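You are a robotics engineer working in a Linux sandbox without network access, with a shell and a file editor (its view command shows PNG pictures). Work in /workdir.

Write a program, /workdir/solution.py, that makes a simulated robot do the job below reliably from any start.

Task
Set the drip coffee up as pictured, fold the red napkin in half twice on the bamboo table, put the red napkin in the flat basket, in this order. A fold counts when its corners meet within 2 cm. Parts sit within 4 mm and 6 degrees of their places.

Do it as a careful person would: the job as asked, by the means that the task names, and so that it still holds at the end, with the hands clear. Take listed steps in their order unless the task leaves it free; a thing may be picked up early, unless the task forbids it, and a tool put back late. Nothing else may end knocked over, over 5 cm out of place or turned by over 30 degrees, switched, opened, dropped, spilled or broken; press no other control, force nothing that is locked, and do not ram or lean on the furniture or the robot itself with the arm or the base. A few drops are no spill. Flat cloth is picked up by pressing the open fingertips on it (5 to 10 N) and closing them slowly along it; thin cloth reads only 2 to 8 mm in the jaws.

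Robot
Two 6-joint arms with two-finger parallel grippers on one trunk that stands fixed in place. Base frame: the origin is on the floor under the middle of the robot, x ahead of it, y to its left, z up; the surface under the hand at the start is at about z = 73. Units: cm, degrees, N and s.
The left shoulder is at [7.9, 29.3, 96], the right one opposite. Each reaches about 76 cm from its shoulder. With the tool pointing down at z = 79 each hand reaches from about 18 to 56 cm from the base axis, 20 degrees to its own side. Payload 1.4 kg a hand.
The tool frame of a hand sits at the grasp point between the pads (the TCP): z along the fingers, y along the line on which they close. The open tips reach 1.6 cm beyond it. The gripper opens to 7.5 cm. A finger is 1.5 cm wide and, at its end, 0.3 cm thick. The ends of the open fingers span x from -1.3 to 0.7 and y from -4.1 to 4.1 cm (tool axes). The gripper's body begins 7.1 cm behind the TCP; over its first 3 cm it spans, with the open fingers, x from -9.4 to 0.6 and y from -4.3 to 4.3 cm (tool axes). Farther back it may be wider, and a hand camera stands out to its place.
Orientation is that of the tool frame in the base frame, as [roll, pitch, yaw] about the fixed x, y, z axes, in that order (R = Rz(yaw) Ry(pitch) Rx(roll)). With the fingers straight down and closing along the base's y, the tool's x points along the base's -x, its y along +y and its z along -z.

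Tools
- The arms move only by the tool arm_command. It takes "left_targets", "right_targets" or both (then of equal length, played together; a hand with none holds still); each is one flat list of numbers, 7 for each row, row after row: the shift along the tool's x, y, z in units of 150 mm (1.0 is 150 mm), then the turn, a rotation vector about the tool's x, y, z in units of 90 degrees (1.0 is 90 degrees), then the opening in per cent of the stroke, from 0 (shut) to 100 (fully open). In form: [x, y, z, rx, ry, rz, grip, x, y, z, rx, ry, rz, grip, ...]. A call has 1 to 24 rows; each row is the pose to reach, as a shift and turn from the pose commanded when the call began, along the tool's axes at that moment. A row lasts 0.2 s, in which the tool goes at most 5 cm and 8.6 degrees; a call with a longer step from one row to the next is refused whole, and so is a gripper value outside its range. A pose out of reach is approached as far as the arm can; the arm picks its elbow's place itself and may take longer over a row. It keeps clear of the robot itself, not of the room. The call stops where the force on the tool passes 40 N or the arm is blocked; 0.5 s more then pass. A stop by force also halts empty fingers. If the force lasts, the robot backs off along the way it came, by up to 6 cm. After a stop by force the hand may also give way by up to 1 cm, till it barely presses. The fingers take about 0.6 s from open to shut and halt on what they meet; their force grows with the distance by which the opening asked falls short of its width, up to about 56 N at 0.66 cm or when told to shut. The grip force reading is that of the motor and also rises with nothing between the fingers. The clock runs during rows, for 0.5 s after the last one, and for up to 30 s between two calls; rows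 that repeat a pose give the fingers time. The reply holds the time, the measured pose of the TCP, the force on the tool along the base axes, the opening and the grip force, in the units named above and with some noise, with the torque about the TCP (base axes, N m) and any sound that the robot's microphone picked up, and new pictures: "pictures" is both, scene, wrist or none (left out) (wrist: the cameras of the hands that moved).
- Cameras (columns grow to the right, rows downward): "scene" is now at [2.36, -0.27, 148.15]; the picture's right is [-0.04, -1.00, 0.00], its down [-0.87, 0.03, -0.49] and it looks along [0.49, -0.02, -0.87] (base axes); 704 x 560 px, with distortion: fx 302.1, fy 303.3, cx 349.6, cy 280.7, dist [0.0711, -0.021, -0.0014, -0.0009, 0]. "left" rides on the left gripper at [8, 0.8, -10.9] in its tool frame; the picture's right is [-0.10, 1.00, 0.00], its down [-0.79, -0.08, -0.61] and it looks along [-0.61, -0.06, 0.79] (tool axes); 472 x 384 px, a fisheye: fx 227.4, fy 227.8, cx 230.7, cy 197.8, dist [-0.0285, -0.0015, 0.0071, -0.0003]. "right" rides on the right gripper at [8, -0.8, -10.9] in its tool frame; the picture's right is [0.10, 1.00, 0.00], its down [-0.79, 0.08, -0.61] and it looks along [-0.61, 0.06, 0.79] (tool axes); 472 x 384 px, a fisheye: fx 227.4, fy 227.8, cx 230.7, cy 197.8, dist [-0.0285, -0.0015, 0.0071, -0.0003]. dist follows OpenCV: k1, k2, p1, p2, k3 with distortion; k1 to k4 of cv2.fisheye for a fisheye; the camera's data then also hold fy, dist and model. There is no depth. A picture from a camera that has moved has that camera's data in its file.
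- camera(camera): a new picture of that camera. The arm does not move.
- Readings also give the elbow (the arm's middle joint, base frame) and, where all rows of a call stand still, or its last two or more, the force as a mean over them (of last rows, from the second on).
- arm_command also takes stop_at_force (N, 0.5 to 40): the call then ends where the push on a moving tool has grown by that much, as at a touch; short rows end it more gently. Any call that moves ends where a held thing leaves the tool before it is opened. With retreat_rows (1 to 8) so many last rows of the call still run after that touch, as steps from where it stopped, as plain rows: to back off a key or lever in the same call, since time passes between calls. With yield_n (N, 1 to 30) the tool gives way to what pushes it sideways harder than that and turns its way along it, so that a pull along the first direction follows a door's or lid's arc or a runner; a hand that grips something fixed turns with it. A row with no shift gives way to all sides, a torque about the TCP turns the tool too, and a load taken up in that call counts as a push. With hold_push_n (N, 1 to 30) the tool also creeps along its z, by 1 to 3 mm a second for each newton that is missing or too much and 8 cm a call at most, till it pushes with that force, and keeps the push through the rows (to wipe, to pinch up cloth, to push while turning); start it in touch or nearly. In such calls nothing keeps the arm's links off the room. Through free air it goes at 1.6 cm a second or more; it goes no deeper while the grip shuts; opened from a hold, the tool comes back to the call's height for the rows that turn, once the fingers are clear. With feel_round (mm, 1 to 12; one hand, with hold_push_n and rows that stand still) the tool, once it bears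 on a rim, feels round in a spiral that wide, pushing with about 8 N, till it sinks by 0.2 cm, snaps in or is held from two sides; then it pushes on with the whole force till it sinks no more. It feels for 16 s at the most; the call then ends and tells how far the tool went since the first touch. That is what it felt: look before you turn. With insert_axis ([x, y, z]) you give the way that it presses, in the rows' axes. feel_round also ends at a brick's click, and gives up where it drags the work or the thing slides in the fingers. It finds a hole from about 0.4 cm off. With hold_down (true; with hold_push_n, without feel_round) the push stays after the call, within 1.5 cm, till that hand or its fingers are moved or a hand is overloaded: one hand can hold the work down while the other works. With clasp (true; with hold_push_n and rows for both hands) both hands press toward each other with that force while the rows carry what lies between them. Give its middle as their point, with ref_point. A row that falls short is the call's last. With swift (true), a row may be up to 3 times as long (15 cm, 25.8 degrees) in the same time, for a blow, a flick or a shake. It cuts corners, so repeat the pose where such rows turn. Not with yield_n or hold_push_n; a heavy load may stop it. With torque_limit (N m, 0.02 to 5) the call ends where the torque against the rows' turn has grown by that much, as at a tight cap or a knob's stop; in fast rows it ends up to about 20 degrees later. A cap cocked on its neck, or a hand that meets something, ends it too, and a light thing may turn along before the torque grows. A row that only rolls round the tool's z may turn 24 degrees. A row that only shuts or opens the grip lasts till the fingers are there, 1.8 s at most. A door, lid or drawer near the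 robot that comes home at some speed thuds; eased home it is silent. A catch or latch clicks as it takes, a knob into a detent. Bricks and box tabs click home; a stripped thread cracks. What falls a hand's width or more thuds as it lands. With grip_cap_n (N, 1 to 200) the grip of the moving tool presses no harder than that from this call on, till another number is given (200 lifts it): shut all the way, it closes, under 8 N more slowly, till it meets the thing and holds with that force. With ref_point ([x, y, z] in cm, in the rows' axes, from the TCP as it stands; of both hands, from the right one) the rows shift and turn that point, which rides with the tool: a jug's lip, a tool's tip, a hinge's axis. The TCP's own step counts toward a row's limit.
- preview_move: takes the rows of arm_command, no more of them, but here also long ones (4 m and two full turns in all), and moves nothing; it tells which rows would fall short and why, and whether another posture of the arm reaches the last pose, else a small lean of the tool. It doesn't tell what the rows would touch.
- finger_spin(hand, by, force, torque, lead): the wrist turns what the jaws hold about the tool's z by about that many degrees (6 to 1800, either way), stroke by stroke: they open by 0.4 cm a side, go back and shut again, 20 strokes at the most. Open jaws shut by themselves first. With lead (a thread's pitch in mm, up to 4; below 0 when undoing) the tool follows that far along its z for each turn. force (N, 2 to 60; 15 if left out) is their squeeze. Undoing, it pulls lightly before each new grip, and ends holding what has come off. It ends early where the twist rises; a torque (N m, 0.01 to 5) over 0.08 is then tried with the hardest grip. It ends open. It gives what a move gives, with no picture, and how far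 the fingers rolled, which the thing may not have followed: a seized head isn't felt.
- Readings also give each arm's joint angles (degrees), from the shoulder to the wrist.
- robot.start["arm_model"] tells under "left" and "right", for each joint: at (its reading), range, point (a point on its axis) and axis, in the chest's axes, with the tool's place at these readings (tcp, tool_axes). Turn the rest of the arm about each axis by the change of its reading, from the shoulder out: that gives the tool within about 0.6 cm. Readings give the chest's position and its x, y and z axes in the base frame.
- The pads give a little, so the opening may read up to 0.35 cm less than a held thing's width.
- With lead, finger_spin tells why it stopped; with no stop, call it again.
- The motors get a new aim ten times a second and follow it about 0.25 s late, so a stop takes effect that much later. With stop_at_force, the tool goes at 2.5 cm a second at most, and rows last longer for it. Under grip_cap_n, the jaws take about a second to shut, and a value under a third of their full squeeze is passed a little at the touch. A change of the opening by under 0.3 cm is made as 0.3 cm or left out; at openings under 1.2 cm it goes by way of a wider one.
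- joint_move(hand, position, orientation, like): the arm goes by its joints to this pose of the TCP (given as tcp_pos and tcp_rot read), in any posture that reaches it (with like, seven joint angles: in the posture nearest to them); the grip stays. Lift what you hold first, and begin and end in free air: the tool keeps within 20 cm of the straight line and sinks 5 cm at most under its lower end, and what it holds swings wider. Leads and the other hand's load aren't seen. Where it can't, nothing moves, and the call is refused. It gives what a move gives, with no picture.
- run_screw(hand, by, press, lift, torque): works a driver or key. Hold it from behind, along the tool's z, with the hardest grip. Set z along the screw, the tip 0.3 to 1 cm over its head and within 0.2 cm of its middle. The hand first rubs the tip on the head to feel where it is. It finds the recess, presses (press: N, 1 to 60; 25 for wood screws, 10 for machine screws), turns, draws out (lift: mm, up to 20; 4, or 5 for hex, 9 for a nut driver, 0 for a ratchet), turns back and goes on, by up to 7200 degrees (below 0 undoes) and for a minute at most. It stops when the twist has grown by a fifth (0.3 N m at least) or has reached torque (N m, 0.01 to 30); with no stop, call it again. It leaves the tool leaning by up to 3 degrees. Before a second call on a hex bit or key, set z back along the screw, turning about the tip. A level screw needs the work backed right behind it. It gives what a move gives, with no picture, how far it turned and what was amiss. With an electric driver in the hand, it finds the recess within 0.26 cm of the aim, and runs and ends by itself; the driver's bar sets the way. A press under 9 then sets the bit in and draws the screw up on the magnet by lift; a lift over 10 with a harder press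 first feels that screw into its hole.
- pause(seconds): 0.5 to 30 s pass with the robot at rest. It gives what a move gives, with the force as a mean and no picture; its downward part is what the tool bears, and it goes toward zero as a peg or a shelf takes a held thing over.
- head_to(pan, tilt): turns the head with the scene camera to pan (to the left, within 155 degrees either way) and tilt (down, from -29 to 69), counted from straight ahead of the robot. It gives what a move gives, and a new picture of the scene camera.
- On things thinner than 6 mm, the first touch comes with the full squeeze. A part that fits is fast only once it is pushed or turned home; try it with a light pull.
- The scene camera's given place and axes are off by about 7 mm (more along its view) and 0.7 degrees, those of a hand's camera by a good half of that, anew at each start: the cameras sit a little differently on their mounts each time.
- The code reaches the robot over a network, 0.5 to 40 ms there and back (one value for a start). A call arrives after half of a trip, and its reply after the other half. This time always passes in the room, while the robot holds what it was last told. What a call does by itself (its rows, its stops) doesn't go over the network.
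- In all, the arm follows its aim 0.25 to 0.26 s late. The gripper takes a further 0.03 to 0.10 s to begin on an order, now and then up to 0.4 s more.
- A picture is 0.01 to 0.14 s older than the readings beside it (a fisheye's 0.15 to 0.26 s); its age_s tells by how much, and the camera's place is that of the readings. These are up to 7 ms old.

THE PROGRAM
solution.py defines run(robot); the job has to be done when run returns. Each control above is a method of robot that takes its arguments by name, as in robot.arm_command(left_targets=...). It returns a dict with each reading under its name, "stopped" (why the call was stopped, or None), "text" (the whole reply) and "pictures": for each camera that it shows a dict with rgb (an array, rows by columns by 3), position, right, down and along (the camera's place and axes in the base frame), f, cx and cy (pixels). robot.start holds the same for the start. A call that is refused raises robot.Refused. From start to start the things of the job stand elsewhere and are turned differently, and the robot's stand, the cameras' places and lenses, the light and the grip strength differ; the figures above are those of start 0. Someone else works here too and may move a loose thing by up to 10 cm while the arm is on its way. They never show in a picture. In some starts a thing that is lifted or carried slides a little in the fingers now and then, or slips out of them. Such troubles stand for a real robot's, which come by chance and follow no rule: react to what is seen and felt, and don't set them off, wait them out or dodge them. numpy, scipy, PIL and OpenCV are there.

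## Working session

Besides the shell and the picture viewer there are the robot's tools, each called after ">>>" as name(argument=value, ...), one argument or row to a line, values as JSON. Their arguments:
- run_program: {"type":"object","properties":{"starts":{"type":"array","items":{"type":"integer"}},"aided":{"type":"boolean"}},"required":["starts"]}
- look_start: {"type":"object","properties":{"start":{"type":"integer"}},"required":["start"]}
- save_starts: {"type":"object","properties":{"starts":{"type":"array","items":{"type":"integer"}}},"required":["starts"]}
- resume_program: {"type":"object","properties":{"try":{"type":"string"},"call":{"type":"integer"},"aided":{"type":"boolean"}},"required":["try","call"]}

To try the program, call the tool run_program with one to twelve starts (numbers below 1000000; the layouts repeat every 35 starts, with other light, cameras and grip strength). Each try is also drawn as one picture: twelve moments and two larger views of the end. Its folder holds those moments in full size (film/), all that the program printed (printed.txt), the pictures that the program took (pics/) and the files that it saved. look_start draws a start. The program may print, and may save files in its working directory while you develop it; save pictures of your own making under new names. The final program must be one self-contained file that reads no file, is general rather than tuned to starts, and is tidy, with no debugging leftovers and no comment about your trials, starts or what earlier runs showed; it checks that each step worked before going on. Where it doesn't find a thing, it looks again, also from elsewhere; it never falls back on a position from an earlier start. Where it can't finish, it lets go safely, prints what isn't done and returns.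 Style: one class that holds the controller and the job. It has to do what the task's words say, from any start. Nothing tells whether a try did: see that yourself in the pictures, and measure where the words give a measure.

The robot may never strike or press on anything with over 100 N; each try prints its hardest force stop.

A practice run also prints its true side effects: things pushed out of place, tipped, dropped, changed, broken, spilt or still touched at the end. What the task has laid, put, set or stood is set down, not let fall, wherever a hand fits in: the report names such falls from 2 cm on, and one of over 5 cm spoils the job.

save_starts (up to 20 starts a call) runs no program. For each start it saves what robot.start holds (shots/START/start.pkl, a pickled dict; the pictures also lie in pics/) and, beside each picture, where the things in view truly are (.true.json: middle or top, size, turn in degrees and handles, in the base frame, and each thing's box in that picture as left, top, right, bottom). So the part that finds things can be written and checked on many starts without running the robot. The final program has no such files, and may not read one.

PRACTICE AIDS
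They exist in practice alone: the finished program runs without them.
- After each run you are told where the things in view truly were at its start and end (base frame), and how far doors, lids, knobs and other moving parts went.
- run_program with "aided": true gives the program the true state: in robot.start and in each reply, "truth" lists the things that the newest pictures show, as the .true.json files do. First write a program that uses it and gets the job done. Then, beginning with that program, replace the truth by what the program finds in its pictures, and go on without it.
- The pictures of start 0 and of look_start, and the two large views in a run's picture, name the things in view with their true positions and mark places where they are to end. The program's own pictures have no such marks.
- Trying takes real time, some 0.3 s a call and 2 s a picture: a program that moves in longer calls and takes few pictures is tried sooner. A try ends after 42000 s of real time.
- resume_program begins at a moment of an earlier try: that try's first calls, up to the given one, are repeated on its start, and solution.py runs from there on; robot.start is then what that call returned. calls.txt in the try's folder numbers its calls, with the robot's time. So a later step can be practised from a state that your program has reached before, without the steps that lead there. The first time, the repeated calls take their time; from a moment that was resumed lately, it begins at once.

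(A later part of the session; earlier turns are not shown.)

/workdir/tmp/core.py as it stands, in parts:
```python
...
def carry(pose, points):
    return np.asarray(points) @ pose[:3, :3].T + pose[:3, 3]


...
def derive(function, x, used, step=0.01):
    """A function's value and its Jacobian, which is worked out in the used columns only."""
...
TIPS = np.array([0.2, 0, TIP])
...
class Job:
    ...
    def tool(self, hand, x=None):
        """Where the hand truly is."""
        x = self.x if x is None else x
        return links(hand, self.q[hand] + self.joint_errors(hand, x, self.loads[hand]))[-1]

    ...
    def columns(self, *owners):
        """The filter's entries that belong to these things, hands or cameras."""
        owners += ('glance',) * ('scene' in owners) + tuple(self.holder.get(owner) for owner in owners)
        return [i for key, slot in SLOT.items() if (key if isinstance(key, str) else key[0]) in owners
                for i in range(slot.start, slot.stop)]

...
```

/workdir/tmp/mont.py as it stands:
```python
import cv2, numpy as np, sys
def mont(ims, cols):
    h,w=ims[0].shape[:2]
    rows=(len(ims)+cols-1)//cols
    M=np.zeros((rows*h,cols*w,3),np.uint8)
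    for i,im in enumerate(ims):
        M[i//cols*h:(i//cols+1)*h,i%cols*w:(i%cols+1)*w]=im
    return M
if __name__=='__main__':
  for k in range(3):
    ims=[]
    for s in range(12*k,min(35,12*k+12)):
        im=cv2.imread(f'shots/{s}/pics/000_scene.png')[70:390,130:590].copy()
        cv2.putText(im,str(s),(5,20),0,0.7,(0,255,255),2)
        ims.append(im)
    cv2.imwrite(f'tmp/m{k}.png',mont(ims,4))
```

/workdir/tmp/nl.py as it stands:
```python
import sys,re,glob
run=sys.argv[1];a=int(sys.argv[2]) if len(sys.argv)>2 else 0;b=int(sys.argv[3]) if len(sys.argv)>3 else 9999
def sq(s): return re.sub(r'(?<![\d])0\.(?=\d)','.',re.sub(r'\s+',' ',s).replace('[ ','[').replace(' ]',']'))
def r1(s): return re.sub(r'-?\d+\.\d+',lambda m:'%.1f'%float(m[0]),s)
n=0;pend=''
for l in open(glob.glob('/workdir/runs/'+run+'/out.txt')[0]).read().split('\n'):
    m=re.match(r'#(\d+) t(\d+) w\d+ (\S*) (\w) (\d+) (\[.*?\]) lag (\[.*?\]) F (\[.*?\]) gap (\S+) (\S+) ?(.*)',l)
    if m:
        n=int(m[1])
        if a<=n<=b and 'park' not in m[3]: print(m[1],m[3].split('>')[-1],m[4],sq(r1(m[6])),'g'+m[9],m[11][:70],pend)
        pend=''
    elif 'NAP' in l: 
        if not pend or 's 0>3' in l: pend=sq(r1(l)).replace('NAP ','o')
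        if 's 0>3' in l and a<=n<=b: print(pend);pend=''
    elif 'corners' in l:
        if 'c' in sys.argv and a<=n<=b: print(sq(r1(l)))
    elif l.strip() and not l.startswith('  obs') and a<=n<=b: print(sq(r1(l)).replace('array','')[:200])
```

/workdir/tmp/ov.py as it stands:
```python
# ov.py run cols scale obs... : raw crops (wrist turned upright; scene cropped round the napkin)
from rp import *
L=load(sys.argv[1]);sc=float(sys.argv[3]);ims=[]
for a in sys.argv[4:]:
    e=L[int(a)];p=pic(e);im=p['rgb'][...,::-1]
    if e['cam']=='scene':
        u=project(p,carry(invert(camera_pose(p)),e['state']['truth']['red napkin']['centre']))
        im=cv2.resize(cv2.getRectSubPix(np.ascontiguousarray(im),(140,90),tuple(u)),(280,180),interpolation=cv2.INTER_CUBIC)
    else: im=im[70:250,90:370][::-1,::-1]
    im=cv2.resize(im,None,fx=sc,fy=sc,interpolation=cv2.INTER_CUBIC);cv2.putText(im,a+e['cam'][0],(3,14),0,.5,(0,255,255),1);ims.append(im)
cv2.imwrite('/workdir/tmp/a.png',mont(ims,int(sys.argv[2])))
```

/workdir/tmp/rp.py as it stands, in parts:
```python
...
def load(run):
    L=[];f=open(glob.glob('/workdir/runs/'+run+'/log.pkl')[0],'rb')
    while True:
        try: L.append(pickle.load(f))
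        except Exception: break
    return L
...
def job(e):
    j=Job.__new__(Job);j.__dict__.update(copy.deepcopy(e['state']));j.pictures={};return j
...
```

```bash
cd /workdir; python3 tmp/nl.py 018_start99 11 80 | grep -v '^.. travel' | cut -c1-190
```

```text
11 sweep l [38.8 26.5 79.3] g4.99   o4 l 0>3 [-30.3 .3 0.] 1>2 [-30.4 .2 0.] 3>2 [-.4 30.2 0.] 0>1 [-.3 30.3 0.] FR [52.5 -1.9 73.1] FL [52.1 28.3 73.1] 1.0
11 sweep r [38.8 .4 79.4] g4.99  
12 sweep l [38.6 26.5 76.0] g4.99   o6 l 0>3 [-30.3 .3 0.] 1>2 [-30.4 .2 0.] 3>2 [-.4 30.2 0.] 0>1 [-.3 30.3 0.] FR [52.5 -1.9 73.1] FL [52.1 28.3 73.1] 1.0
12 sweep r [38.7 .5 76.1] g4.99  
13 nudge l [38.3 26.5 75.5] g4.99  
14 nudge r [38.5 .5 75.5] g4.99  
15 pinch l [38.4 26.3 74.7] g4.99  
15 pinch r [38.5 .7 74.6] g4.99  
16 pinch l [39.0 26.3 74.7] g0.18   o8 l 0>3 [-26.5 .8 0.] 1>2 [-25.3 .7 0.] 3>2 [.6 30.3 0.] 0>1 [-.6 30.4 0.] FR [50.5 -2.2 73.1] FL [51.1 28.1 73.1] .9
16 pinch r [39.0 1.4 74.8] g0.18  
17 pinch l [38.1 26.2 78.3] g0.18   o10 l 0>3 [-24.5 .4 0.] 1>2 [-25. .4 0.] 3>2 [-.3 30.3 0.] 0>1 [.2 30.3 0.] FR [49.4 -2. 73.1] FL [49.1 28.3 73.1] .8
17 pinch r [38.4 1.1 77.2] g0.16  
== pinch done {'left': ([.1, -.2, .1]), 'right': ([0. , .2, .0])}
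20 sweep l [38.1 26.1 89.4] g0.18   o12 l 0>3 [-.9 .9 -.4] 1>2 [.1 .8 -1.4] 3>2 [1.8 30.1 -.9] 0>1 [.8 30.2 .1] FR [36.3 -2.4 75.4] FL [38.1 27.7 74.5] .1
20 sweep r [38.4 1.1 89.1] g0.16  
21 sweep l [26.6 26.2 89.3] g0.18   o14 l 0>3 [-1.1 .8 -.4] 1>2 [-.6 .7 -1.2] 3>2 [1.6 30.1 -.8] 0>1 [1.1 30.2 0.] FR [24.7 -2.3 75.2] FL [26.3 27.8 74.4] .1
21 sweep r [26.4 1.0 89.0] g0.16  
22 sweep l [35.6 26.1 81.] g0.18   o16 l 0>3 [-.7 .9 .1] 1>2 [-2.7 1. 0.] 3>2 [-1.2 30.3 0.] 0>1 [.8 30.2 .1] FR [27.7 -2.7 73.1] FL [26.5 27.6 73.1] .3
22 sweep r [35.5 1.0 81.1] g0.16  
23 sweep l [42.0 26.2 75.7] g0.18   o18 l 0>3 [-.7 1. .1] 1>2 [-2.3 .9 0.] 3>2 [-1.5 30.2 0.] 0>1 [.1 30.3 .1] FR [29.9 -2.7 73.1] FL [28.4 27.5 73.1] .5
23 sweep r [42.1 1.0 75.9] g0.16  
24 lay l [42.0 26.3 75.7] g3.98   o20 l 0>3 [-.7 1.1 .1] 1>2 [-2.2 1. 0.] 3>2 [-1.6 30.2 0.] 0>1 [-.1 30.3 .1] FR [30. -2.7 73.1] FL [28.4 27.5 73.1] .5
24 lay r [42.1 .8 75.9] g3.98  
25 lay l [45.9 26.4 76.3] g3.98   o22 l 0>3 [-.7 1.1 .1] 1>2 [-2.2 1. 0.] 3>2 [-1.6 30.2 0.] 0>1 [-.1 30.3 .1] FR [30. -2.7 73.1] FL [28.4 27.5 73.1] .5
25 lay r [46.0 .5 76.4] g3.98  
26 sweep l [45.9 26.4 82.2] g3.98   o24 l 0>3 [-.7 1.1 .1] 1>2 [-2.2 1. 0.] 3>2 [-1.6 30.2 0.] 0>1 [-.1 30.3 .1] FR [30. -2.7 73.1] FL [28.4 27.5 73.1] .5
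26 sweep r [45.9 .4 82.1] g3.98  
== lay done {'left': ([.1, -.2, .1]), 'right': ([0. , .2, .0])}
 o26 s 0>3 [-.7 1.1 .1] 1>2 [-2.2 1. 0.] 3>2 [-1.6 30.2 0.] 0>1 [-.1 30.3 .1] FR [30. -2.7 73.1] FL [28.4 27.5 73.1] .5
32 sweep r [36.8 13.3 79.5] g5.98   o28 r 0>3 [-.7 1.1 .1] 1>2 [-2.2 1. 0.] 3>2 [-1.6 30.2 0.] 0>1 [-.1 30.3 .1] FR [30. -2.7 73.1] FL [28.4 27.5 73.1] .5
33 sweep r [36.9 13.5 76.1] g5.98   o29 r 0>3 [-.7 1.1 .1] 1>2 [-2.2 1. 0.] 3>2 [-1.6 30.2 0.] 0>1 [-.1 30.3 .1] FR [30. -2.7 73.1] FL [28.4 27.5 73.1] .5
34 pinch r [37.3 13.5 74.8] g5.98  
35 pinch r [38.0 14.0 74.8] g0.62   o30 r 0>3 [-1.4 -.4 .1] 1>2 [-2.2 1. 0.] 3>2 [-2.4 26.7 0.] 0>1 [-1.6 25.3 .1] FR [31.1 .6 73.1] FL [28.7 27.3 73.1] .5
36 pinch r [37.7 13.3 77.3] g0.23   o31 r 0>3 [-1.7 -.8 0.] 1>2 [-2. 1.4 0.] 3>2 [-2.1 26.2 0.] 0>1 [-1.8 24. 0.] FR [31.1 .2 73.1] FL [29. 26.4 73.1] .4
== pinch done {'right': ([-.0, .2, .2])}
38 sweep r [37.2 13.3 90.0] g0.23   o32 r 0>3 [-.3 .1 .9] 1>2 [-1.6 -.3 1.3] 3>2 [-1.5 .3 -.4] 0>1 [-.2 .7 -.8] FR [33.9 12.2 73.5] FL [32.4 12.5 73.1] .1
39 sweep r [30.1 12.8 85.3] g0.23   o33 r 0>3 [-1.6 -1.1 -.1] 1>2 [-2. -1.2 0.] 3>2 [-2.7 3.2 .1] 0>1 [-2.3 3.3 0.] FR [29.8 9.7 73.1] FL [27.1 12.9 73.2] .1
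40 sweep r [37.0 14.5 80.9] g0.23   o34 r 0>3 [-2.7 -1.9 0.] 1>2 [-1.1 -1.6 0.] 3>2 [-1.9 3.8 0.] 0>1 [-3.5 3.5 0.] FR [32.5 10.5 73.1] FL [30.6 14.3 73.1] .2
41 sweep r [37.6 8.8 75.9] g0.23   o35 r 0>3 [-3.7 -1.6 -.1] 1>2 [-1.3 -1.5 .1] 3>2 [-1.3 4.1 .2] 0>1 [-3.7 4. 0.] FR [32.1 10.4 73.] FL [30.8 14.5 73.2] .2
42 lay r [37.4 8.6 75.8] g4.03   o36 r 0>3 [-3.6 -1.7 0.] 1>2 [-1.3 -1.5 0.] 3>2 [-1.2 4.1 0.] 0>1 [-3.5 3.9 0.] FR [32. 10.5 73.1] FL [30.8 14.6 73.1] .2
43 lay r [37.3 4.7 75.9] g4.03   o37 r 0>3 [-4.5 -1. -.1] 1>2 [-1.6 -1.3 0.] 3>2 [-1. 4.7 .1] 0>1 [-3.9 5. 0.] FR [31.9 9.8 73.1] FL [30.9 14.5 73.2] .2
44 sweep r [37.3 4.5 82.2] g4.03   o38 r 0>3 [-4.5 -1.1 -.1] 1>2 [-1.6 -1.3 0.] 3>2 [-1. 4.7 .1] 0>1 [-3.9 4.9 0.] FR [31.9 9.8 73.1] FL [30.9 14.5 73.2] .2
== lay done {'right': ([-.0, .2, .2])}
 o39 s 0>3 [-4.5 -1.1 -.1] 1>2 [-1.6 -1.3 0.] 3>2 [-1. 4.7 .1] 0>1 [-3.9 4.9 0.] FR [31.9 9.8 73.1] FL [30.9 14.5 73.2] .2
49 sweep r [37.5 6.0 79.3] g5.01   o41 r 0>3 [-4.5 -1.1 -.1] 1>2 [-1.6 -1.3 0.] 3>2 [-1. 4.7 .1] 0>1 [-3.9 4.9 0.] FR [31.9 9.8 73.1] FL [30.9 14.5 73.2] .2
50 sweep r [37.9 6.2 76.1] g5.01   o42 r 0>3 [-4.5 -1. -.1] 1>2 [-1.6 -1.3 0.] 3>2 [-1. 4.7 .1] 0>1 [-3.9 5. 0.] FR [31.9 9.8 73.1] FL [30.9 14.5 73.2] .2
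51 pinch r [37.9 6.3 74.8] g5.01  
52 pinch r [37.9 7.1 74.8] g0.35   o43 r 0>3 [-4.1 -.6 0.] 1>2 [-1.7 -1.2 -.1] 3>2 [-.6 4.7 0.] 0>1 [-3. 5.3 .1] FR [32. 9.8 73.1] FL [31.4 14.5 73.1] .2
53 pinch r [37.6 6.3 76.2] g0.35   o44 r 0>3 [-4.3 -.3 -.1] 1>2 [-1.2 -1.6 0.] 3>2 [-.5 4.7 .1] 0>1 [-3.6 6. 0.] FR [32. 9.8 73.1] FL [31.5 14.5 73.2] .2
== pinch done {'right': ([.1, .0, .2])}
55 sweep r [37.2 6.3 89.1] g0.35   o45 r 0>3 [-2.9 .6 -.6] 1>2 [.3 -3.2 2.5] 3>2 [.6 3.7 -.8] 0>1 [-2.6 7.5 -3.9] FR [34.3 5. 75.8] FL [34.9 8.7 75.] .1
56 sweep r [31.9 12.7 84.5] g0.35   o46 r 0>3 [-3.4 .4 -.1] 1>2 [-.5 -1.8 .9] 3>2 [1.5 2.5 .1] 0>1 [-1.4 4.7 -.9] FR [28.1 10.7 73.1] FL [29.6 13.2 73.2] .1
58 sweep r [36.7 13.2 80.0] g0.35   o47 r 0>3 [-3.8 -.1 0.] 1>2 [-5.6 -.9 .8] 3>2 [1.3 2.5 -.7] 0>1 [3.1 3.3 -1.5] FR [37.6 13.5 73.7] FL [38.9 16. 73.] .1
59 sweep r [37.2 8.0 75.8] g0.35   o48 r 0>3 [-3.4 -.7 -.2] 1>2 [-5. -1.9 0.] 3>2 [.7 3.2 .1] 0>1 [2.3 4.4 -.1] FR [36.9 12.8 73.2] FL [37.6 16. 73.3] .2
60 lay r [37.2 7.8 75.6] g4.05   o49 r 0>3 [-3.4 -.6 0.] 1>2 [-5. -2. -.1] 3>2 [.8 3.1 -.1] 0>1 [2.4 4.5 0.] FR [36.8 12.9 73.2] FL [37.6 16. 73.1] .2
61 lay r [37.0 3.7 75.9] g4.05   o50 r 0>3 [-3.2 -.5 -.2] 1>2 [-5. -2.1 0.] 3>2 [.7 3.2 .2] 0>1 [2.5 4.8 0.] FR [36.8 12.8 73.1] FL [37.5 16. 73.3] .2
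62 sweep r [37.0 3.7 82.3] g4.05   o51 r 0>3 [-3.3 -.5 -.2] 1>2 [-5.1 -2.1 0.] 3>2 [.6 3.2 .2] 0>1 [2.4 4.8 0.] FR [36.9 12.8 73.1] FL [37.5 16. 73.3] .2
== lay done {'right': ([.1, .0, .2])}
 o52 s 0>3 [-3.3 -.5 -.2] 1>2 [-5.1 -2.1 0.] 3>2 [.6 3.2 .2] 0>1 [2.4 4.8 0.] FR [36.9 12.8 73.1] FL [37.5 16. 73.3] .2
END 64 9.0
```

```bash
cd /workdir/tmp; python3 ov.py 018_start76 4 1.3 6 8 10 11
```

```text
(no output)
```

View /workdir/tmp/a.png

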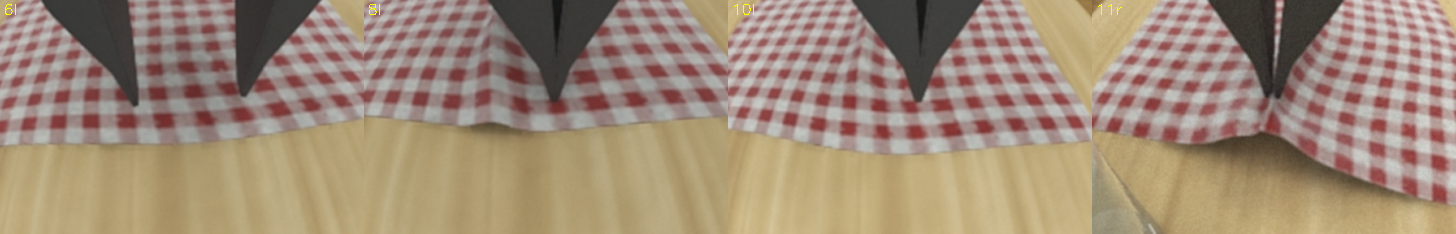

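```bash
cd /workdir; cat tmp/dbg.py; cat tmp/rp.py | head -30; sed -n '/^PINCH/,$p' src/40_plan.py; grep -n "pinch" runs/018_start76/out.txt | cut -c1-260
```

```text
# ======== DEBUG WRAPPER (development only)
import pickle, time, sys, traceback, copy
np.set_printoptions(precision=2, suppress=True, linewidth=220)
NM = {'server': 'coffee server', 'basket': 'flat basket', 'phin': 'phin cup', 'tea': 'small tea cup', 'pot': 'milk pot', 'lid': 'phin lid', 'press': 'phin press', 'tumbler': 'small tumbler'}
_fit = fit_edges
SHARES = []
def fit_edges(*a):
    r = _fit(*a); SHARES.append(r[1]); return r
class Dbg(Job):
    def __init__(s, robot):
        s.f = open('out.txt', 'w'); s.pk = open('log.pkl', 'wb'); s.truth = {}; s.n = 0; s.nobs = 0; s.t0 = time.time()
        Job.__init__(s, robot); s.take_truth(robot.start)
    def P(s, *a): print(*a, file=s.f, flush=True)
    def take_truth(s, r):
        for t in r.get('truth') or []: s.truth[t['name']] = t
    def where(s): return '>'.join(f.name for f in traceback.extract_stack() if f.name in Job.__dict__ and f.name not in ('run', 'note', 'play', 'glide', 'attempt', 'place', 'step', 'observe', 'go'))[-40:]
    def state(s): return copy.deepcopy({k: v for k, v in s.__dict__.items() if k not in ('robot', 'f', 'pk', 'pictures', 'reading')} | {'reading': {k: v for k, v in s.reading.items() if k not in ('pictures', 'text')}})
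    def note(s, r):
        s.n += 1; s.take_truth(r); Job.note(s, r)
    def play(s, rows, look=False, **o):
        try: return Job.play(s, rows, look, **o)
        finally: s.report(rows)
    def report(s, rows):
        r = s.reading
        for h in rows:
            s.P('#%d t%.0f w%.0f' % (s.n, r['clock'], time.time() - s.t0), s.where(), h[0], len(rows[h]), s.tool(h)[:3, 3], 'lag', (s.read(h) - s.aim[h])[:3, 3], 'F', r[h + '_force'], 'gap', r[h + '_finger_gap'], r[h + '_finger_force'], (r['stopped'] or ''.join(str(v) for k, v in r.items() if 'out of reach' in k))[:90])
    def see(s, c, name):
        k = len(SHARES); r = Job.see(s, c, name)
        if SHARES[k:]: s.line += ' %s%s%s' % (name[:3], {True: ':', False: '!', None: '?'}[r], '/'.join('%d' % (100 * v) for v in SHARES[k:]))
        return r
    def observe(s, c, p):
        pickle.dump(dict(i=s.nobs, n=s.n, where=s.where(), cam=c, pic={k: v for k, v in p.items() if k != 'rgb'}, png=cv2.imencode('.png', p['rgb'])[1], state=s.state()), s.pk); s.pk.flush()
        s.line = ''; r = Job.observe(s, c, p); extra = ''
        for name in STACKING:
            if name in s.anchor and name not in s.placed and all(n in s.anchor for n in supports(name)):
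                d = s.pose(name)[:3, 3] - seat(name, s.poses())[:3, 3]; extra = ' | %s off %s tilt %.1f' % (name, d, s.off_seat(name)[2])
                sup = STACKING[name][0]
                if NM[name] in s.truth and NM[sup] in s.truth:
                    def mid(n): return carry(s.pose(n), [0, 0, {'server': .95}.get(n) or max(b[2] for b in BODIES[n]) / 2])
                    extra += ' ERR %s ttilt %s' % (mid(name) - mid(sup) - np.subtract(s.truth[NM[name]]['centre'], s.truth[NM[sup]]['centre']), s.truth[NM[name]].get('tilt'))
                break
        s.P('  obs%d' % s.nobs, c[0], s.line, extra); s.nobs += 1
        return r
def run(robot):
    j = Dbg(robot); import builtins
    def pr(*a, **k):
        if 'file' not in k: j.P('>>', *a)
        else: builtins.print(*a, **k)
    globals()['print'] = pr
    try: j.run()
    except Exception:
        j.P(traceback.format_exc()); print(traceback.format_exc()[-100:])
    j.P('END', j.n, time.process_time())
import pickle,cv2,numpy as np,sys,glob,copy
sys.path.insert(0,'/workdir/tmp')
import core as c
from core import *
from mont import mont
from shapefit import drawfit,NM
np.set_printoptions(precision=2,suppress=True,linewidth=170)
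def load(run):
    L=[];f=open(glob.glob('/workdir/runs/'+run+'/log.pkl')[0],'rb')
    while True:
        try: L.append(pickle.load(f))
        except Exception: break
    return L
def pic(e): return dict(e['pic'],rgb=cv2.imdecode(e['png'],1))
def job(e):
    j=Job.__new__(Job);j.__dict__.update(copy.deepcopy(e['state']));j.pictures={};return j
def show(j,cam,sc=2,names=None):
    p=j.pictures[cam];P={n:j.pose(n) for n in j.anchor}
    return drawfit(p,p['rgb'],j.eye(cam),P,sc,names)
def crop(j,cam,name,im,sc,half=110,z=3):
    u=project(j.pictures[cam],carry(invert(j.eye(cam))@j.pose(name),[0,0,z]))
    x,y=int(u[0]*sc),int(u[1]*sc);h=int(half*sc)
    im=cv2.copyMakeBorder(im,h,h,h,h,0);return im[max(y,0):max(y,0)+2*h,max(x,0):max(x,0)+2*h]
if __name__=='__main__':
    L=load(sys.argv[1]);name=sys.argv[2];ims=[];sc=float(sys.argv[3]);half=int(sys.argv[4])
    for a in sys.argv[5:]:
        raw=a.endswith('r');e=L[int(a.rstrip('r'))];j=job(e);j.observe(e['cam'],pic(e))
        im=show(j,e['cam'],sc,['basket'] if raw else None)
        if raw: im=cv2.resize(pic(e)['rgb'][...,::-1],None,fx=sc,fy=sc,interpolation=cv2.INTER_CUBIC)
        if name!='all': im=crop(j,e['cam'],name,im,sc,half)
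PINCH, FLAP = 5.0, 4.7
TIPS = np.array([0.2, 0, TIP])


def tips_pose(spot, yaw, lean):
    return shift(*spot) @ tool_pose([0, 0, 0], yaw, lean) @ shift(*-TIPS)


def least_lean(hand, spot, yaw, least, reading=lambda pose: pose):
    """The least lean with which the fingertips reach a spot with ease, and the leeway that it leaves."""
    options = []
    for lean in range(least, 46, 2):
        options.append((lean, leeway(hand, reading(tips_pose(spot, yaw, lean)))))
        if options[-1][1] > 4:
            break
    return max(options, key=lambda option: min(option[1], 4) - option[0] / 12)


def hem_frame(start, end, along):
    """A frame on the hem from start to end, along cm from its middle, with x pointing into the cloth."""
    return shift(*(start + end)[:2] / 2, TABLE) @ turn(2, heading(end - start) + 90) @ shift(y=along)


def fold_frames(corners, side, along):
    """The frames of a grip on one side's hem and of where the fold lays it, both with x the way it goes."""
    a, b, c, d = np.roll(corners, -side, 0)
    return hem_frame(a, b, along), hem_frame(d, c, along)


def facing(hand, frame, crosswise):
    """The yaw with the jaws across a hem: the hands face each other, or a single one faces ahead."""
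    wanted = 90 * SIDE[hand] if crosswise else 0
    return wanted + (heading(frame[:2, 1]) - wanted + 90) % 180 - 90


def plan_first_fold(corners, edge, poses):
    """The side to take, each hand's grip on it, and the shift of the napkin that brings the rest into reach."""
    plans = []
    for side, way in ((0, -1), (2, 1)):
        grips = {hand: way * SIDE[hand] * (15.1 - 2.2) for hand in SIDE}
        for pull, aside in itertools.product(range(0, 26, 2), (0, 0.2, 0.4)):
            move = np.array([way * pull, -aside * pull, 0])
            half = (corners + move)[[side - 1, side - 2]]
            half = np.vstack([half, half + (corners[side] - corners[side - 1]) / 2])
            merit = min(half[:, 0].min() - edge - 2, 0) - 0.02 * pull - 0.5 * aside
            merit += min(min(distance(np.column_stack([half, [0] * 4]), name, poses[name]) for name in ('server', 'basket')) - 3, 0)
            for hand, along in grips.items():
                start, end = fold_frames(corners, side, along)
                end = shift(*move) @ end
                for frame, x, z in ((start, PINCH / 2, 0), (end, -23, 7), (end, -FLAP, 1)):
                    lean, slack = least_lean(hand, carry(frame, [x, 0, z]), facing(hand, frame, True), 10)
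                    merit += min(slack - 3, 0) - lean / 30
            plans.append((merit, side, grips, move))
    return max(plans, key=lambda plan: plan[0])[1:]
6:#5 t13 w41 first_fold>pinch>travel l 1 [21.95 40.99 99.93] lag [-0.01  0.02 -0.04] F [0.7, 0.2, -0.4] gap 7.5 0.1 
9:#7 t19 w59 first_fold>pinch>travel l 25 [46.11 22.44 86.47] lag [-0.04 -0.1   0.34] F [-0.6, -0.2, -0.2] gap 5.0 0.0 
10:#8 t20 w61 first_fold>pinch>travel r 1 [ 22.13 -40.98  99.96] lag [ 0.03  0.02 -0.  ] F [-1.0, -0.2, -1.2] gap 7.5 0.1 
13:#10 t26 w78 first_fold>pinch>travel r 25 [45.98 -3.33 86.33] lag [-0.05 -0.04  0.18] F [0.1, 0.9, 0.0] gap 5.0 0.1 
19:#11 t28 w85 first_fold>pinch>sweep l 8 [45.01 21.75 79.34] lag [0.11 0.1  0.22] F [0.7, 0.3, 0.0] gap 5.0 0.0 
20:#11 t28 w85 first_fold>pinch>sweep r 8 [45.31 -4.19 79.54] lag [-0.03  0.07  0.43] F [0.1, 0.1, -0.2] gap 5.0 0.1 
26:#12 t30 w93 first_fold>pinch>sweep l 6 [45.1  21.46 76.07] lag [ 0.06 -0.06  0.24] F [-1.2, -0.6, 0.9] gap 5.0 0.0 
27:#12 t30 w93 first_fold>pinch>sweep r 6 [45.49 -4.27 76.18] lag [0.01 0.15 0.34] F [0.1, 0.0, 0.6] gap 5.0 0.1 
29:#13 t32 w105 first_fold>pinch l 6 [45.08 21.24 74.82] lag [0. 0. 0.] F [-2.0, 0.7, 3.5] gap 5.0 0.4 
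30:#13 t32 w105 first_fold>pinch r 6 [45.49 -4.16 74.72] lag [0. 0. 0.] F [-0.6, -0.7, 3.3] gap 5.0 0.2 
35:#14 t42 w240 first_fold>pinch l 12 [45.18 21.07 74.7 ] lag [0. 0. 0.] F [-2.7, 1.1, 9.5] gap 0.0 40.9 
36:#14 t42 w240 first_fold>pinch r 12 [45.8  -3.83 74.67] lag [0. 0. 0.] F [-1.6, -0.9, 8.7] gap 0.18 53.5 
41:#15 t44 w269 first_fold>pinch l 9 [44.81 21.19 77.73] lag [-0.33  0.13 -1.91] F [-0.2, -0.5, 0.4] gap 0.0 41.1 
42:#15 t44 w269 first_fold>pinch r 9 [45.31 -4.22 77.02] lag [-0.45 -0.4  -2.55] F [-0.4, -0.1, -0.9] gap 0.18 53.0 
51:    self.pinch(frames, V['gap1'], 7)
55:  File "solution.py", line 1279, in pinch
```

```bash
cd /workdir; cat src/10_geom.py | sed -n '1,141p'
```

```text
"""Sets up the drip coffee, folds the red napkin twice and lays it in the flat basket.

The arms' readings are off by degrees, so one Kalman filter holds the errors of the arms and the
cameras together with the poses of the things. Each picture updates it by fitting the things' edges.
Units are cm and degrees; a pose is a 4 x 4 matrix.
"""
import contextlib
import itertools

import cv2
import numpy as np
from numpy.linalg import norm

TABLE = 73.0
SIDE = {'left': -1, 'right': 1}
JOINT_LOW = np.array([-148, -88, 14, -88, 2, -118])
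JOINT_HIGH = np.array([173, 118, 175, 88, 178, 118])
STROKE = 7.5
TIP = 1.6


# ---------------------------------------------------------------- poses and the arm's kinematics

def turn(axis, angle):
    c, s = np.cos(np.radians(angle)), np.sin(np.radians(angle))
    i, j = (axis + 1) % 3, (axis + 2) % 3
    pose = np.eye(4)
    pose[i, i], pose[i, j], pose[j, i], pose[j, j] = c, -s, s, c
    return pose


def shift(x=0.0, y=0.0, z=0.0):
    pose = np.eye(4)
    pose[:3, 3] = x, y, z
    return pose


def invert(pose):
    back = np.eye(4)
    back[:3, :3] = pose[:3, :3].T
    back[:3, 3] = -pose[:3, 3] @ pose[:3, :3]
    return back


def carry(pose, points):
    return np.asarray(points) @ pose[:3, :3].T + pose[:3, 3]


def twist(vector):
    """The pose for a shift and a rotation vector."""
    pose = shift(*vector[:3])
    pose[:3, :3] = cv2.Rodrigues(np.radians(np.asarray(vector[3:], float)))[0]
    return pose


def untwist(pose):
    axis = np.array([pose[2, 1] - pose[1, 2], pose[0, 2] - pose[2, 0], pose[1, 0] - pose[0, 1]]) / 2
    sine = max(norm(axis), 1e-12)
    angle = np.degrees(np.arctan2(sine, (np.trace(pose) - 2) / 2))
    return np.concatenate([pose[:3, 3], axis * angle / sine])


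def blend(start, end, share):
    return start @ twist(untwist(invert(start) @ end) * share)


def heading(vector):
    return np.degrees(np.arctan2(vector[1], vector[0]))


def tool_pose(point, yaw, lean=0.0):
    """Fingers down, then leaning so that they point toward the heading yaw."""
    return shift(*point) @ turn(2, yaw) @ turn(1, 180 - lean)


FLANGE_TO_TOOL = shift(16.63, 0, -4.4) @ turn(1, 90)


def links(hand, q):
    """The poses of the arm's six joints and of the tool."""
    s = SIDE[hand]
    steps = [shift(6, -30 * s, 96) @ turn(2, s * q[0]), shift(2) @ turn(1, q[1]),
             shift(z=26.4) @ turn(1, q[2] - 90), shift(24.5, 0, 6) @ turn(1, q[3]),
             shift(7.4) @ turn(2, s * (90 - q[4])), turn(0, s * q[5]), FLANGE_TO_TOOL]
    return list(itertools.accumulate(steps, np.matmul))


def joints(hand, pose):
    """The joint angles for a tool pose; out of reach, the elbow is straight."""
    s = SIDE[hand]
    wrist = shift(-6, 30 * s, -96) @ pose @ invert(FLANGE_TO_TOOL)
    swing = heading(wrist[:2, 3])
    wrist = turn(2, -swing) @ wrist
    yaw, pitch = np.degrees(np.arcsin(np.clip(wrist[1, 0], -1, 1))), heading([wrist[0, 0], -wrist[2, 0]])
    roll = heading((turn(2, -yaw) @ turn(1, -pitch) @ wrist)[1:3, 1])
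    out, _, up = wrist[:3, 3] - [2, 0, 0] - 7.4 * turn(1, pitch)[:3, 0]
    upper, fore = 26.4, np.hypot(24.5, 6)
    bend = np.arccos(np.clip((out ** 2 + up ** 2 - upper ** 2 - fore ** 2) / (2 * upper * fore), -1, 1))
    shoulder = heading([up, out]) - heading([upper + fore * np.cos(bend), fore * np.sin(bend)])
    elbow = np.degrees(bend) + heading([24.5, 6])
    return np.array([s * swing, shoulder, elbow, pitch - shoulder - elbow + 90, 90 - s * yaw, s * roll])


def body_room(hand, q):
    """How far the wrist and the hand keep from the robot's own cross beam and shoulder post."""
    chain = links(hand, q)
    points = np.vstack([chain[3][:3, 3], chain[4][:3, 3], carry(chain[6], [[-4.4, 0, -9], [-2, 0, -3], [7, 0, -11]])])
    beam = norm(np.maximum(abs(points - [0, 0, 83.2]) - [15, 42.5, 0.45], 0), axis=1)
    post = np.hypot(norm(points[:, :2] - [6, -30 * SIDE[hand]], axis=1) - 4, np.maximum(abs(points[:, 2] - 92) - 7, 0))
    return (np.minimum(beam, post) - [6.5, 8.5, 8.8, 7, 4.4]).min()


def leeway(hand, pose):
    """Degrees to the nearest joint limit; the last of the elbow's stretch and the robot's body count as limits."""
    q = joints(hand, pose)
    return min((q - JOINT_LOW).min(), (JOINT_HIGH - q).min(), (q[2] - 26) / 2, 2 * body_room(hand, q) - 2)


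def joint_loads(hand, q):
    """The torques (N m) of the arm's own weight."""
    chain = links(hand, q)
    spots = [link[:3, 3] for link in chain]
    masses = [(1, 1.5, (spots[1] + spots[2]) / 2), (2, 1.0, (spots[2] + spots[3]) / 2),
              (3, 0.5, (spots[3] + spots[4]) / 2), (5, 0.9, carry(chain[6], [-3, 0, -9]))]
    s = SIDE[hand]
    loads = []
    for i, (axis, sign) in enumerate([(2, s), (1, 1), (1, 1), (1, 1), (2, -s), (0, s)]):
        lever = sum(kg * (middle - spots[i]) for link, kg, middle in masses if link >= i)
        loads.append(sign * chain[i][:3, axis] @ np.cross(lever, [0, 0, -0.0981]))
    return np.array(loads)


def derive(function, x, used, step=0.01):
    """A function's value and its Jacobian, which is worked out in the used columns only."""
    value = function(x)
    slope = np.zeros((len(value), len(x)))
    for i in used:
        moved = x.copy()
        moved[i] += step
        slope[:, i] = (function(moved) - value) / step
    return value, slope
```

```bash
cd /workdir/tmp; cat > tilt.py <<'E'
from rp import *
import re
for d in sorted(glob.glob('/workdir/runs/018_*')):
    L=load(d.split('/')[-1]);out=[]
    prev={}
    for e in L:
        if e['cam']=='scene': continue
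        j=job(e);h=e['cam'];T=j.tool(h);g=j.reading[h+'_finger_gap']
        if e['where'].endswith('pinch') and carry(T,TIPS)[2]<73.8:
            A=prev[h]
            # std of roll
            v,S=derive(lambda x:np.array([np.degrees(j.tool(h,x)[2,1])]),j.x,j.columns(h))
            out.append('%s g%.2f roll before %.1f after %.1f sd %.1f lean %.0f tipz %.2f M%s'%(h[0],g,np.degrees(A[2,1]),np.degrees(T[2,1]),np.sqrt(S@j.spread@S.T)[0,0],np.degrees(np.arccos(-T[2,2])),carry(T,TIPS)[2],np.array(j.reading[h+'_moment'])))
        prev[h]=T
    print(d[-7:]);print('\n'.join(out))
E
python3 tilt.py
```

```text
start76
l g0.00 roll before 0.4 after 0.6 sd 0.5 lean 10 tipz 73.09 M[ 0.01 -0.01 -0.03]
r g0.18 roll before -0.5 after -1.0 sd 0.4 lean 10 tipz 72.99 M[-0.04  0.02  0.  ]
start77
l g0.00 roll before 0.3 after -0.1 sd 0.5 lean 9 tipz 73.09 M[0.03 0.03 0.04]
r g0.20 roll before -0.2 after -1.0 sd 0.4 lean 11 tipz 73.00 M[-0.06  0.02  0.  ]
start78
l g0.53 roll before 0.2 after 1.6 sd 0.5 lean 10 tipz 73.04 M[0.02 0.04 0.04]
r g0.19 roll before -0.5 after -1.5 sd 0.4 lean 11 tipz 72.98 M[-0.03  0.04  0.  ]
l g0.31 roll before 0.2 after -0.9 sd 0.4 lean 1 tipz 72.93 M[ 0.03 -0.02 -0.01]
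r g0.19 roll before 4.1 after 6.7 sd 0.4 lean 29 tipz 73.14 M[0.02 0.04 0.02]
start93
l g0.78 roll before 0.4 after 2.1 sd 0.5 lean 10 tipz 72.90 M[0.06 0.03 0.04]
r g0.25 roll before -0.1 after -0.9 sd 0.4 lean 10 tipz 72.88 M[ 0.    0.02 -0.02]
start96
l g0.18 roll before 0.3 after 1.3 sd 0.5 lean 10 tipz 72.94 M[ 0.    0.07 -0.02]
r g0.00 roll before 0.0 after -1.0 sd 0.5 lean 12 tipz 72.42 M[ 0.01  0.   -0.02]
start99
l g0.18 roll before 0.2 after 1.4 sd 0.5 lean 10 tipz 73.09 M[ 0.02  0.04 -0.01]
r g0.18 roll before -0.2 after -1.1 sd 0.4 lean 11 tipz 73.02 M[-0.05  0.02  0.02]
r g0.62 roll before 0.1 after 1.6 sd 0.3 lean 15 tipz 73.20 M[-0.02 -0.03  0.02]
r g0.35 roll before 4.2 after 6.5 sd 0.3 lean 6 tipz 73.14 M[0.02 0.01 0.02]
```

```bash
cd /workdir; python3 tmp/nl.py 018_start78 13 80 | grep -v '^.. travel' | grep -v ' r \[.*[0-9]  $' | cut -c1-190; python3 tmp/nl.py 018_start93 13 80 | head -8 | cut -c1-190
```

```text
13 nudge l [41.8 28.3 75.5] g6.01  
15 pinch l [41.9 28.1 74.7] g6.01  
16 pinch l [42.5 28.2 74.7] g0.53   o8 l 0>3 [-22.1 -1. 0.] 1>2 [-23.6 -1.4 0.] 3>2 [-4. 29.8 0.] 0>1 [-2.5 30.2 0.] FR [55.9 2.1 73.1] FL [51.9 31.9 73.1] .8
17 pinch l [41.7 27.9 78.0] g0.25   o10 l 0>3 [-20.4 -1.1 0.] 1>2 [-23.2 -1.7 0.] 3>2 [-4.6 29.7 0.] 0>1 [-1.8 30.3 0.] FR [54.8 2.4 73.1] FL [50.2 32.1 73.1] .8
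== pinch done {'left': ([.1, -.2, .1]), 'right': ([.1, .2, .1])}
20 sweep l [41.7 27.8 89.3] g0.25   o12 l 0>3 [-.2 2.9 -.4] 1>2 [-2.1 -.5 .1] 3>2 [-3. 26.5 .4] 0>1 [-1.1 29.9 -.1] FR [44.5 2. 75.8] FL [41.5 28.5 76.2] .1
21 sweep l [26.9 28.1 88.8] g0.25   o14 l 0>3 [0. 2.6 -.5] 1>2 [-2.9 -.6 -.1] 3>2 [-.9 27. .5] 0>1 [2. 30.2 .1] FR [27.9 2.1 75.2] FL [27. 29.1 75.7] .1
22 sweep l [35.8 28.0 80.8] g0.25   o16 l 0>3 [-1.2 2.7 0.] 1>2 [-2.7 -.4 0.] 3>2 [-.6 27. 0.] 0>1 [.9 30.1 0.] FR [30.6 1.7 73.1] FL [30. 28.7 73.1] .3
23 sweep l [42.0 28.0 75.7] g0.25   o18 l 0>3 [-1.6 2.3 0.] 1>2 [-2.1 -.3 0.] 3>2 [-.9 27.7 0.] 0>1 [-.4 30.3 0.] FR [32. 1.3 73.1] FL [31.1 29. 73.1] .4
24 lay l [42. 28.2 75.7] g4.03   o20 l 0>3 [-1.7 2.2 0.] 1>2 [-2.1 -.4 0.] 3>2 [-1. 27.7 0.] 0>1 [-.6 30.3 0.] FR [31.9 1.3 73.1] FL [30.9 29. 73.1] .5
25 lay l [45.9 28.3 76.2] g4.03   o22 l 0>3 [-.4 2.4 0.] 1>2 [-2.5 .7 0.] 3>2 [.4 28.5 0.] 0>1 [2.5 30.2 0.] FR [31.8 1.4 73.1] FL [32.2 29.9 73.1] .5
26 sweep l [45.9 28.3 82.2] g4.03   o24 l 0>3 [-.5 2.4 0.] 1>2 [-2.5 .7 0.] 3>2 [.4 28.5 0.] 0>1 [2.4 30.2 0.] FR [31.8 1.4 73.1] FL [32.2 29.9 73.1] .5
== lay done {'left': ([.1, -.2, .1]), 'right': ([.1, .2, .1])}
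 o26 s 0>3 [-.5 2.4 0.] 1>2 [-2.5 .7 0.] 3>2 [.4 28.5 0.] 0>1 [2.4 30.2 0.] FR [31.8 1.4 73.1] FL [32.2 29.9 73.1] .5
32 sweep l [42.6 16.6 79.3] g5.05   o28 l 0>3 [-.5 2.4 0.] 1>2 [-2.5 .7 0.] 3>2 [.4 28.5 0.] 0>1 [2.4 30.2 0.] FR [31.8 1.4 73.1] FL [32.2 29.9 73.1] .5
33 sweep l [42.8 16.6 76.1] g5.05   o29 l 0>3 [-.5 2.4 0.] 1>2 [-2.5 .7 0.] 3>2 [.4 28.5 0.] 0>1 [2.4 30.2 0.] FR [31.8 1.4 73.1] FL [32.2 29.9 73.1] .5
34 nudge l [42.7 17.1 75.3] g5.05  
35 pinch l [42.8 17.1 74.6] g5.05  
36 pinch l [42.8 17.0 74.5] g0.31   o30 l 0>3 [-.5 1.3 .1] 1>2 [-2.3 .6 0.] 3>2 [-.1 27.9 0.] 0>1 [1.7 28.6 .1] FR [34.1 1.9 73.1] FL [34. 29.8 73.1] .4
37 pinch l [42.4 17.1 77.3] g0.31   o31 l 0>3 [-.5 1.2 .1] 1>2 [-2.3 .5 0.] 3>2 [-.6 27.4 0.] 0>1 [1.2 28.1 .1] FR [34.7 2.3 73.1] FL [34.1 29.7 73.1] .4
== pinch done {'left': ([.0, -.0, -.0])}
39 sweep l [42.4 17.1 90.2] g0.31   o32 l 0>3 [.8 -.2 0.] 1>2 [-4.5 .1 0.] 3>2 [-4.1 3.8 1.] 0>1 [1.2 3.5 1.] FR [39.9 13.1 73.1] FL [35.8 16.9 74.1] .1
40 sweep l [42.8 27.6 89.2] g0.31   o33 l 0>3 [.8 -.2 0.] 1>2 [-4.7 -.6 0.] 3>2 [-4.4 4.5 0.] 0>1 [1.1 4.9 0.] FR [40.8 22.4 73.1] FL [36.4 26.9 73.1] .1
41 sweep l [42.8 18.9 81.1] g0.31   o34 l 0>3 [.2 .7 .2] 1>2 [-4.9 -.1 -.1] 3>2 [-5.7 6.7 0.] 0>1 [-.6 7.5 .3] FR [40.8 22. 73.1] FL [35.1 28.7 73.1] .2
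42 sweep l [42.9 12.3 75.8] g0.31   o35 l 0>3 [.6 .6 0.] 1>2 [-4.5 .2 0.] 3>2 [-3.7 4.7 1.3] 0>1 [1.4 5.1 1.3] FR [40.4 21.6 73.1] FL [36.7 26.3 74.4] .2
43 lay l [42.9 12.3 75.7] g4.03   o36 l 0>3 [.6 .6 0.] 1>2 [-4.5 .2 0.] 3>2 [-3.7 4.9 1.] 0>1 [1.4 5.3 1.] FR [40.4 21.6 73.1] FL [36.7 26.5 74.1] .3
44 lay l [43.1 8.4 76.2] g4.03   o37 l 0>3 [.5 .6 .1] 1>2 [-4.5 .2 0.] 3>2 [-3.7 4.5 1.4] 0>1 [1.3 4.9 1.5] FR [40.4 21.6 73.1] FL [36.7 26.1 74.5] .3
45 sweep l [42.6 8.3 82.1] g4.03   o38 l 0>3 [.5 .7 .1] 1>2 [-4.5 .2 0.] 3>2 [-3.7 4.5 1.4] 0>1 [1.3 5. 1.5] FR [40.4 21.6 73.1] FL [36.7 26.1 74.5] .3
== lay done {'left': ([.0, -.0, -.0])}
 o39 s 0>3 [.5 .7 .1] 1>2 [-4.5 .2 0.] 3>2 [-3.7 4.5 1.4] 0>1 [1.3 5. 1.5] FR [40.4 21.6 73.1] FL [36.7 26.1 74.5] .3
50 sweep r [40.0 13.3 79.1] g4.99   o41 r 0>3 [.5 .7 .1] 1>2 [-4.5 .2 0.] 3>2 [-3.7 4.5 1.4] 0>1 [1.3 5. 1.5] FR [40.4 21.6 73.1] FL [36.7 26.1 74.5] .3
51 sweep r [39.9 13.0 76.0] g4.99   o42 r 0>3 [.5 .7 .1] 1>2 [-4.5 .2 0.] 3>2 [-3.7 4.5 1.4] 0>1 [1.3 5. 1.5] FR [40.4 21.6 73.1] FL [36.7 26.1 74.5] .3
53 pinch r [42.8 15.2 73.9] g0.19 row 11 (row 11: the arm can't take that pose from this posture; short  
54 pinch r [43.4 15.8 74.9] g0.19   o43 r 0>3 [.8 -1.3 2.1] 1>2 [-4.2 -1.6 0.] 3>2 [-5.2 4.3 .3] 0>1 [-.2 4.6 2.4] FR [40.7 23.9 73.1] FL [35.5 28.2 73.4] .2
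55 pinch r [43.7 16.1 76.7] g0.19 stopped in row 5 (right hand): the force on the tool passed its limit  
== pinch done {'right': ([.2, -.5, .4])}
57 sweep r [37.4 8.5 86.2] g0.19   o44 r 0>3 [-.1 -2.7 .8] 1>2 [-2.9 -5.2 0.] 3>2 [-4.6 -1.4 0.] 0>1 [-1.8 1.1 .8] FR [36.5 17.6 73.1] FL [31.9 16.2 73.1] .2
58 sweep r [32.4 12.6 82.8] g0.19   o45 r 0>3 [-1.5 -3.2 .5] 1>2 [-3. -5.1 -.1] 3>2 [-4.5 -1.1 .2] 0>1 [-3. .8 .8] FR [36.3 17.7 73.1] FL [31.8 16.6 73.3] .1
59 sweep r [35.1 11.0 78.2] g0.19   o46 r 0>3 [-1.6 -3.3 .2] 1>2 [-3. -5.1 0.] 3>2 [-4.5 -1.1 .1] 0>1 [-3.1 .7 .3] FR [36.3 17.7 73.1] FL [31.8 16.6 73.2] .2
60 sweep r [43.2 16.4 75.8] g0.19   o47 r 0>3 [-1.5 -2.8 0.] 1>2 [-2.7 -5.3 -.1] 3>2 [-4.3 -1.4 0.] 0>1 [-3.1 1.1 .1] FR [40.4 19.4 73.1] FL [36.1 18. 73.1] .2
61 lay r [43.1 16.3 75.6] g4.0   o48 r 0>3 [-1.7 -3. 0.] 1>2 [-2.7 -5.3 -.1] 3>2 [-4.2 -1.4 0.] 0>1 [-3.2 .9 .1] FR [40.4 19.4 73.1] FL [36.2 18. 73.1] .2
62 lay r [43.0 12.3 75.9] g4.0   o49 r 0>3 [-2.2 -2.5 .2] 1>2 [-3.7 -4.7 -.1] 3>2 [-4.4 -.7 0.] 0>1 [-2.9 1.5 .3] FR [41.8 16.9 73.1] FL [37.4 16.2 73.1] .2
63 sweep r [43.0 12.1 82.7] g4.0   o50 r 0>3 [-2.2 -2.4 .1] 1>2 [-3.7 -4.7 -.1] 3>2 [-4.4 -.7 0.] 0>1 [-2.9 1.6 .2] FR [41.8 16.9 73.1] FL [37.4 16.2 73.1] .2
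== lay done {'right': ([.2, -.5, .4])}
 o51 s 0>3 [-2.2 -2.4 .1] 1>2 [-3.7 -4.7 -.1] 3>2 [-4.4 -.7 0.] 0>1 [-2.9 1.6 .2] FR [41.8 16.9 73.1] FL [37.4 16.2 73.1] .2
END 66 9.1
13 pinch l [48.9 18.9 74.5] g0.78   o8 l 0>3 [-26.2 .6 0.] 1>2 [-24.4 .5 0.] 3>2 [1. 30.2 0.] 0>1 [-.8 30.3 0.] FR [60. -8.7 73.1] FL [61. 21.5 73.1] .9
13 pinch r [48.9 -5.8 74.6] g0.25  
14 pinch l [47.7 19.0 75.8] g0.0 stopped in row 6 (left hand): the held thing left the tool; the comman 
14 pinch r [48.3 -6.2 75.5] g0.23 stopped in row 6 (left hand): the held thing left the tool; the comman 
Traceback (most recent call last):
 File "solution.py", line 1414, in run
 try: j.run()
 ~~~~~^^
```

```bash
cd /workdir/tmp; python3 ov.py 018_start99 4 1.3 8 12 16 18 20 24 26 30 31 32 39 44
```

```text
(no output)
```

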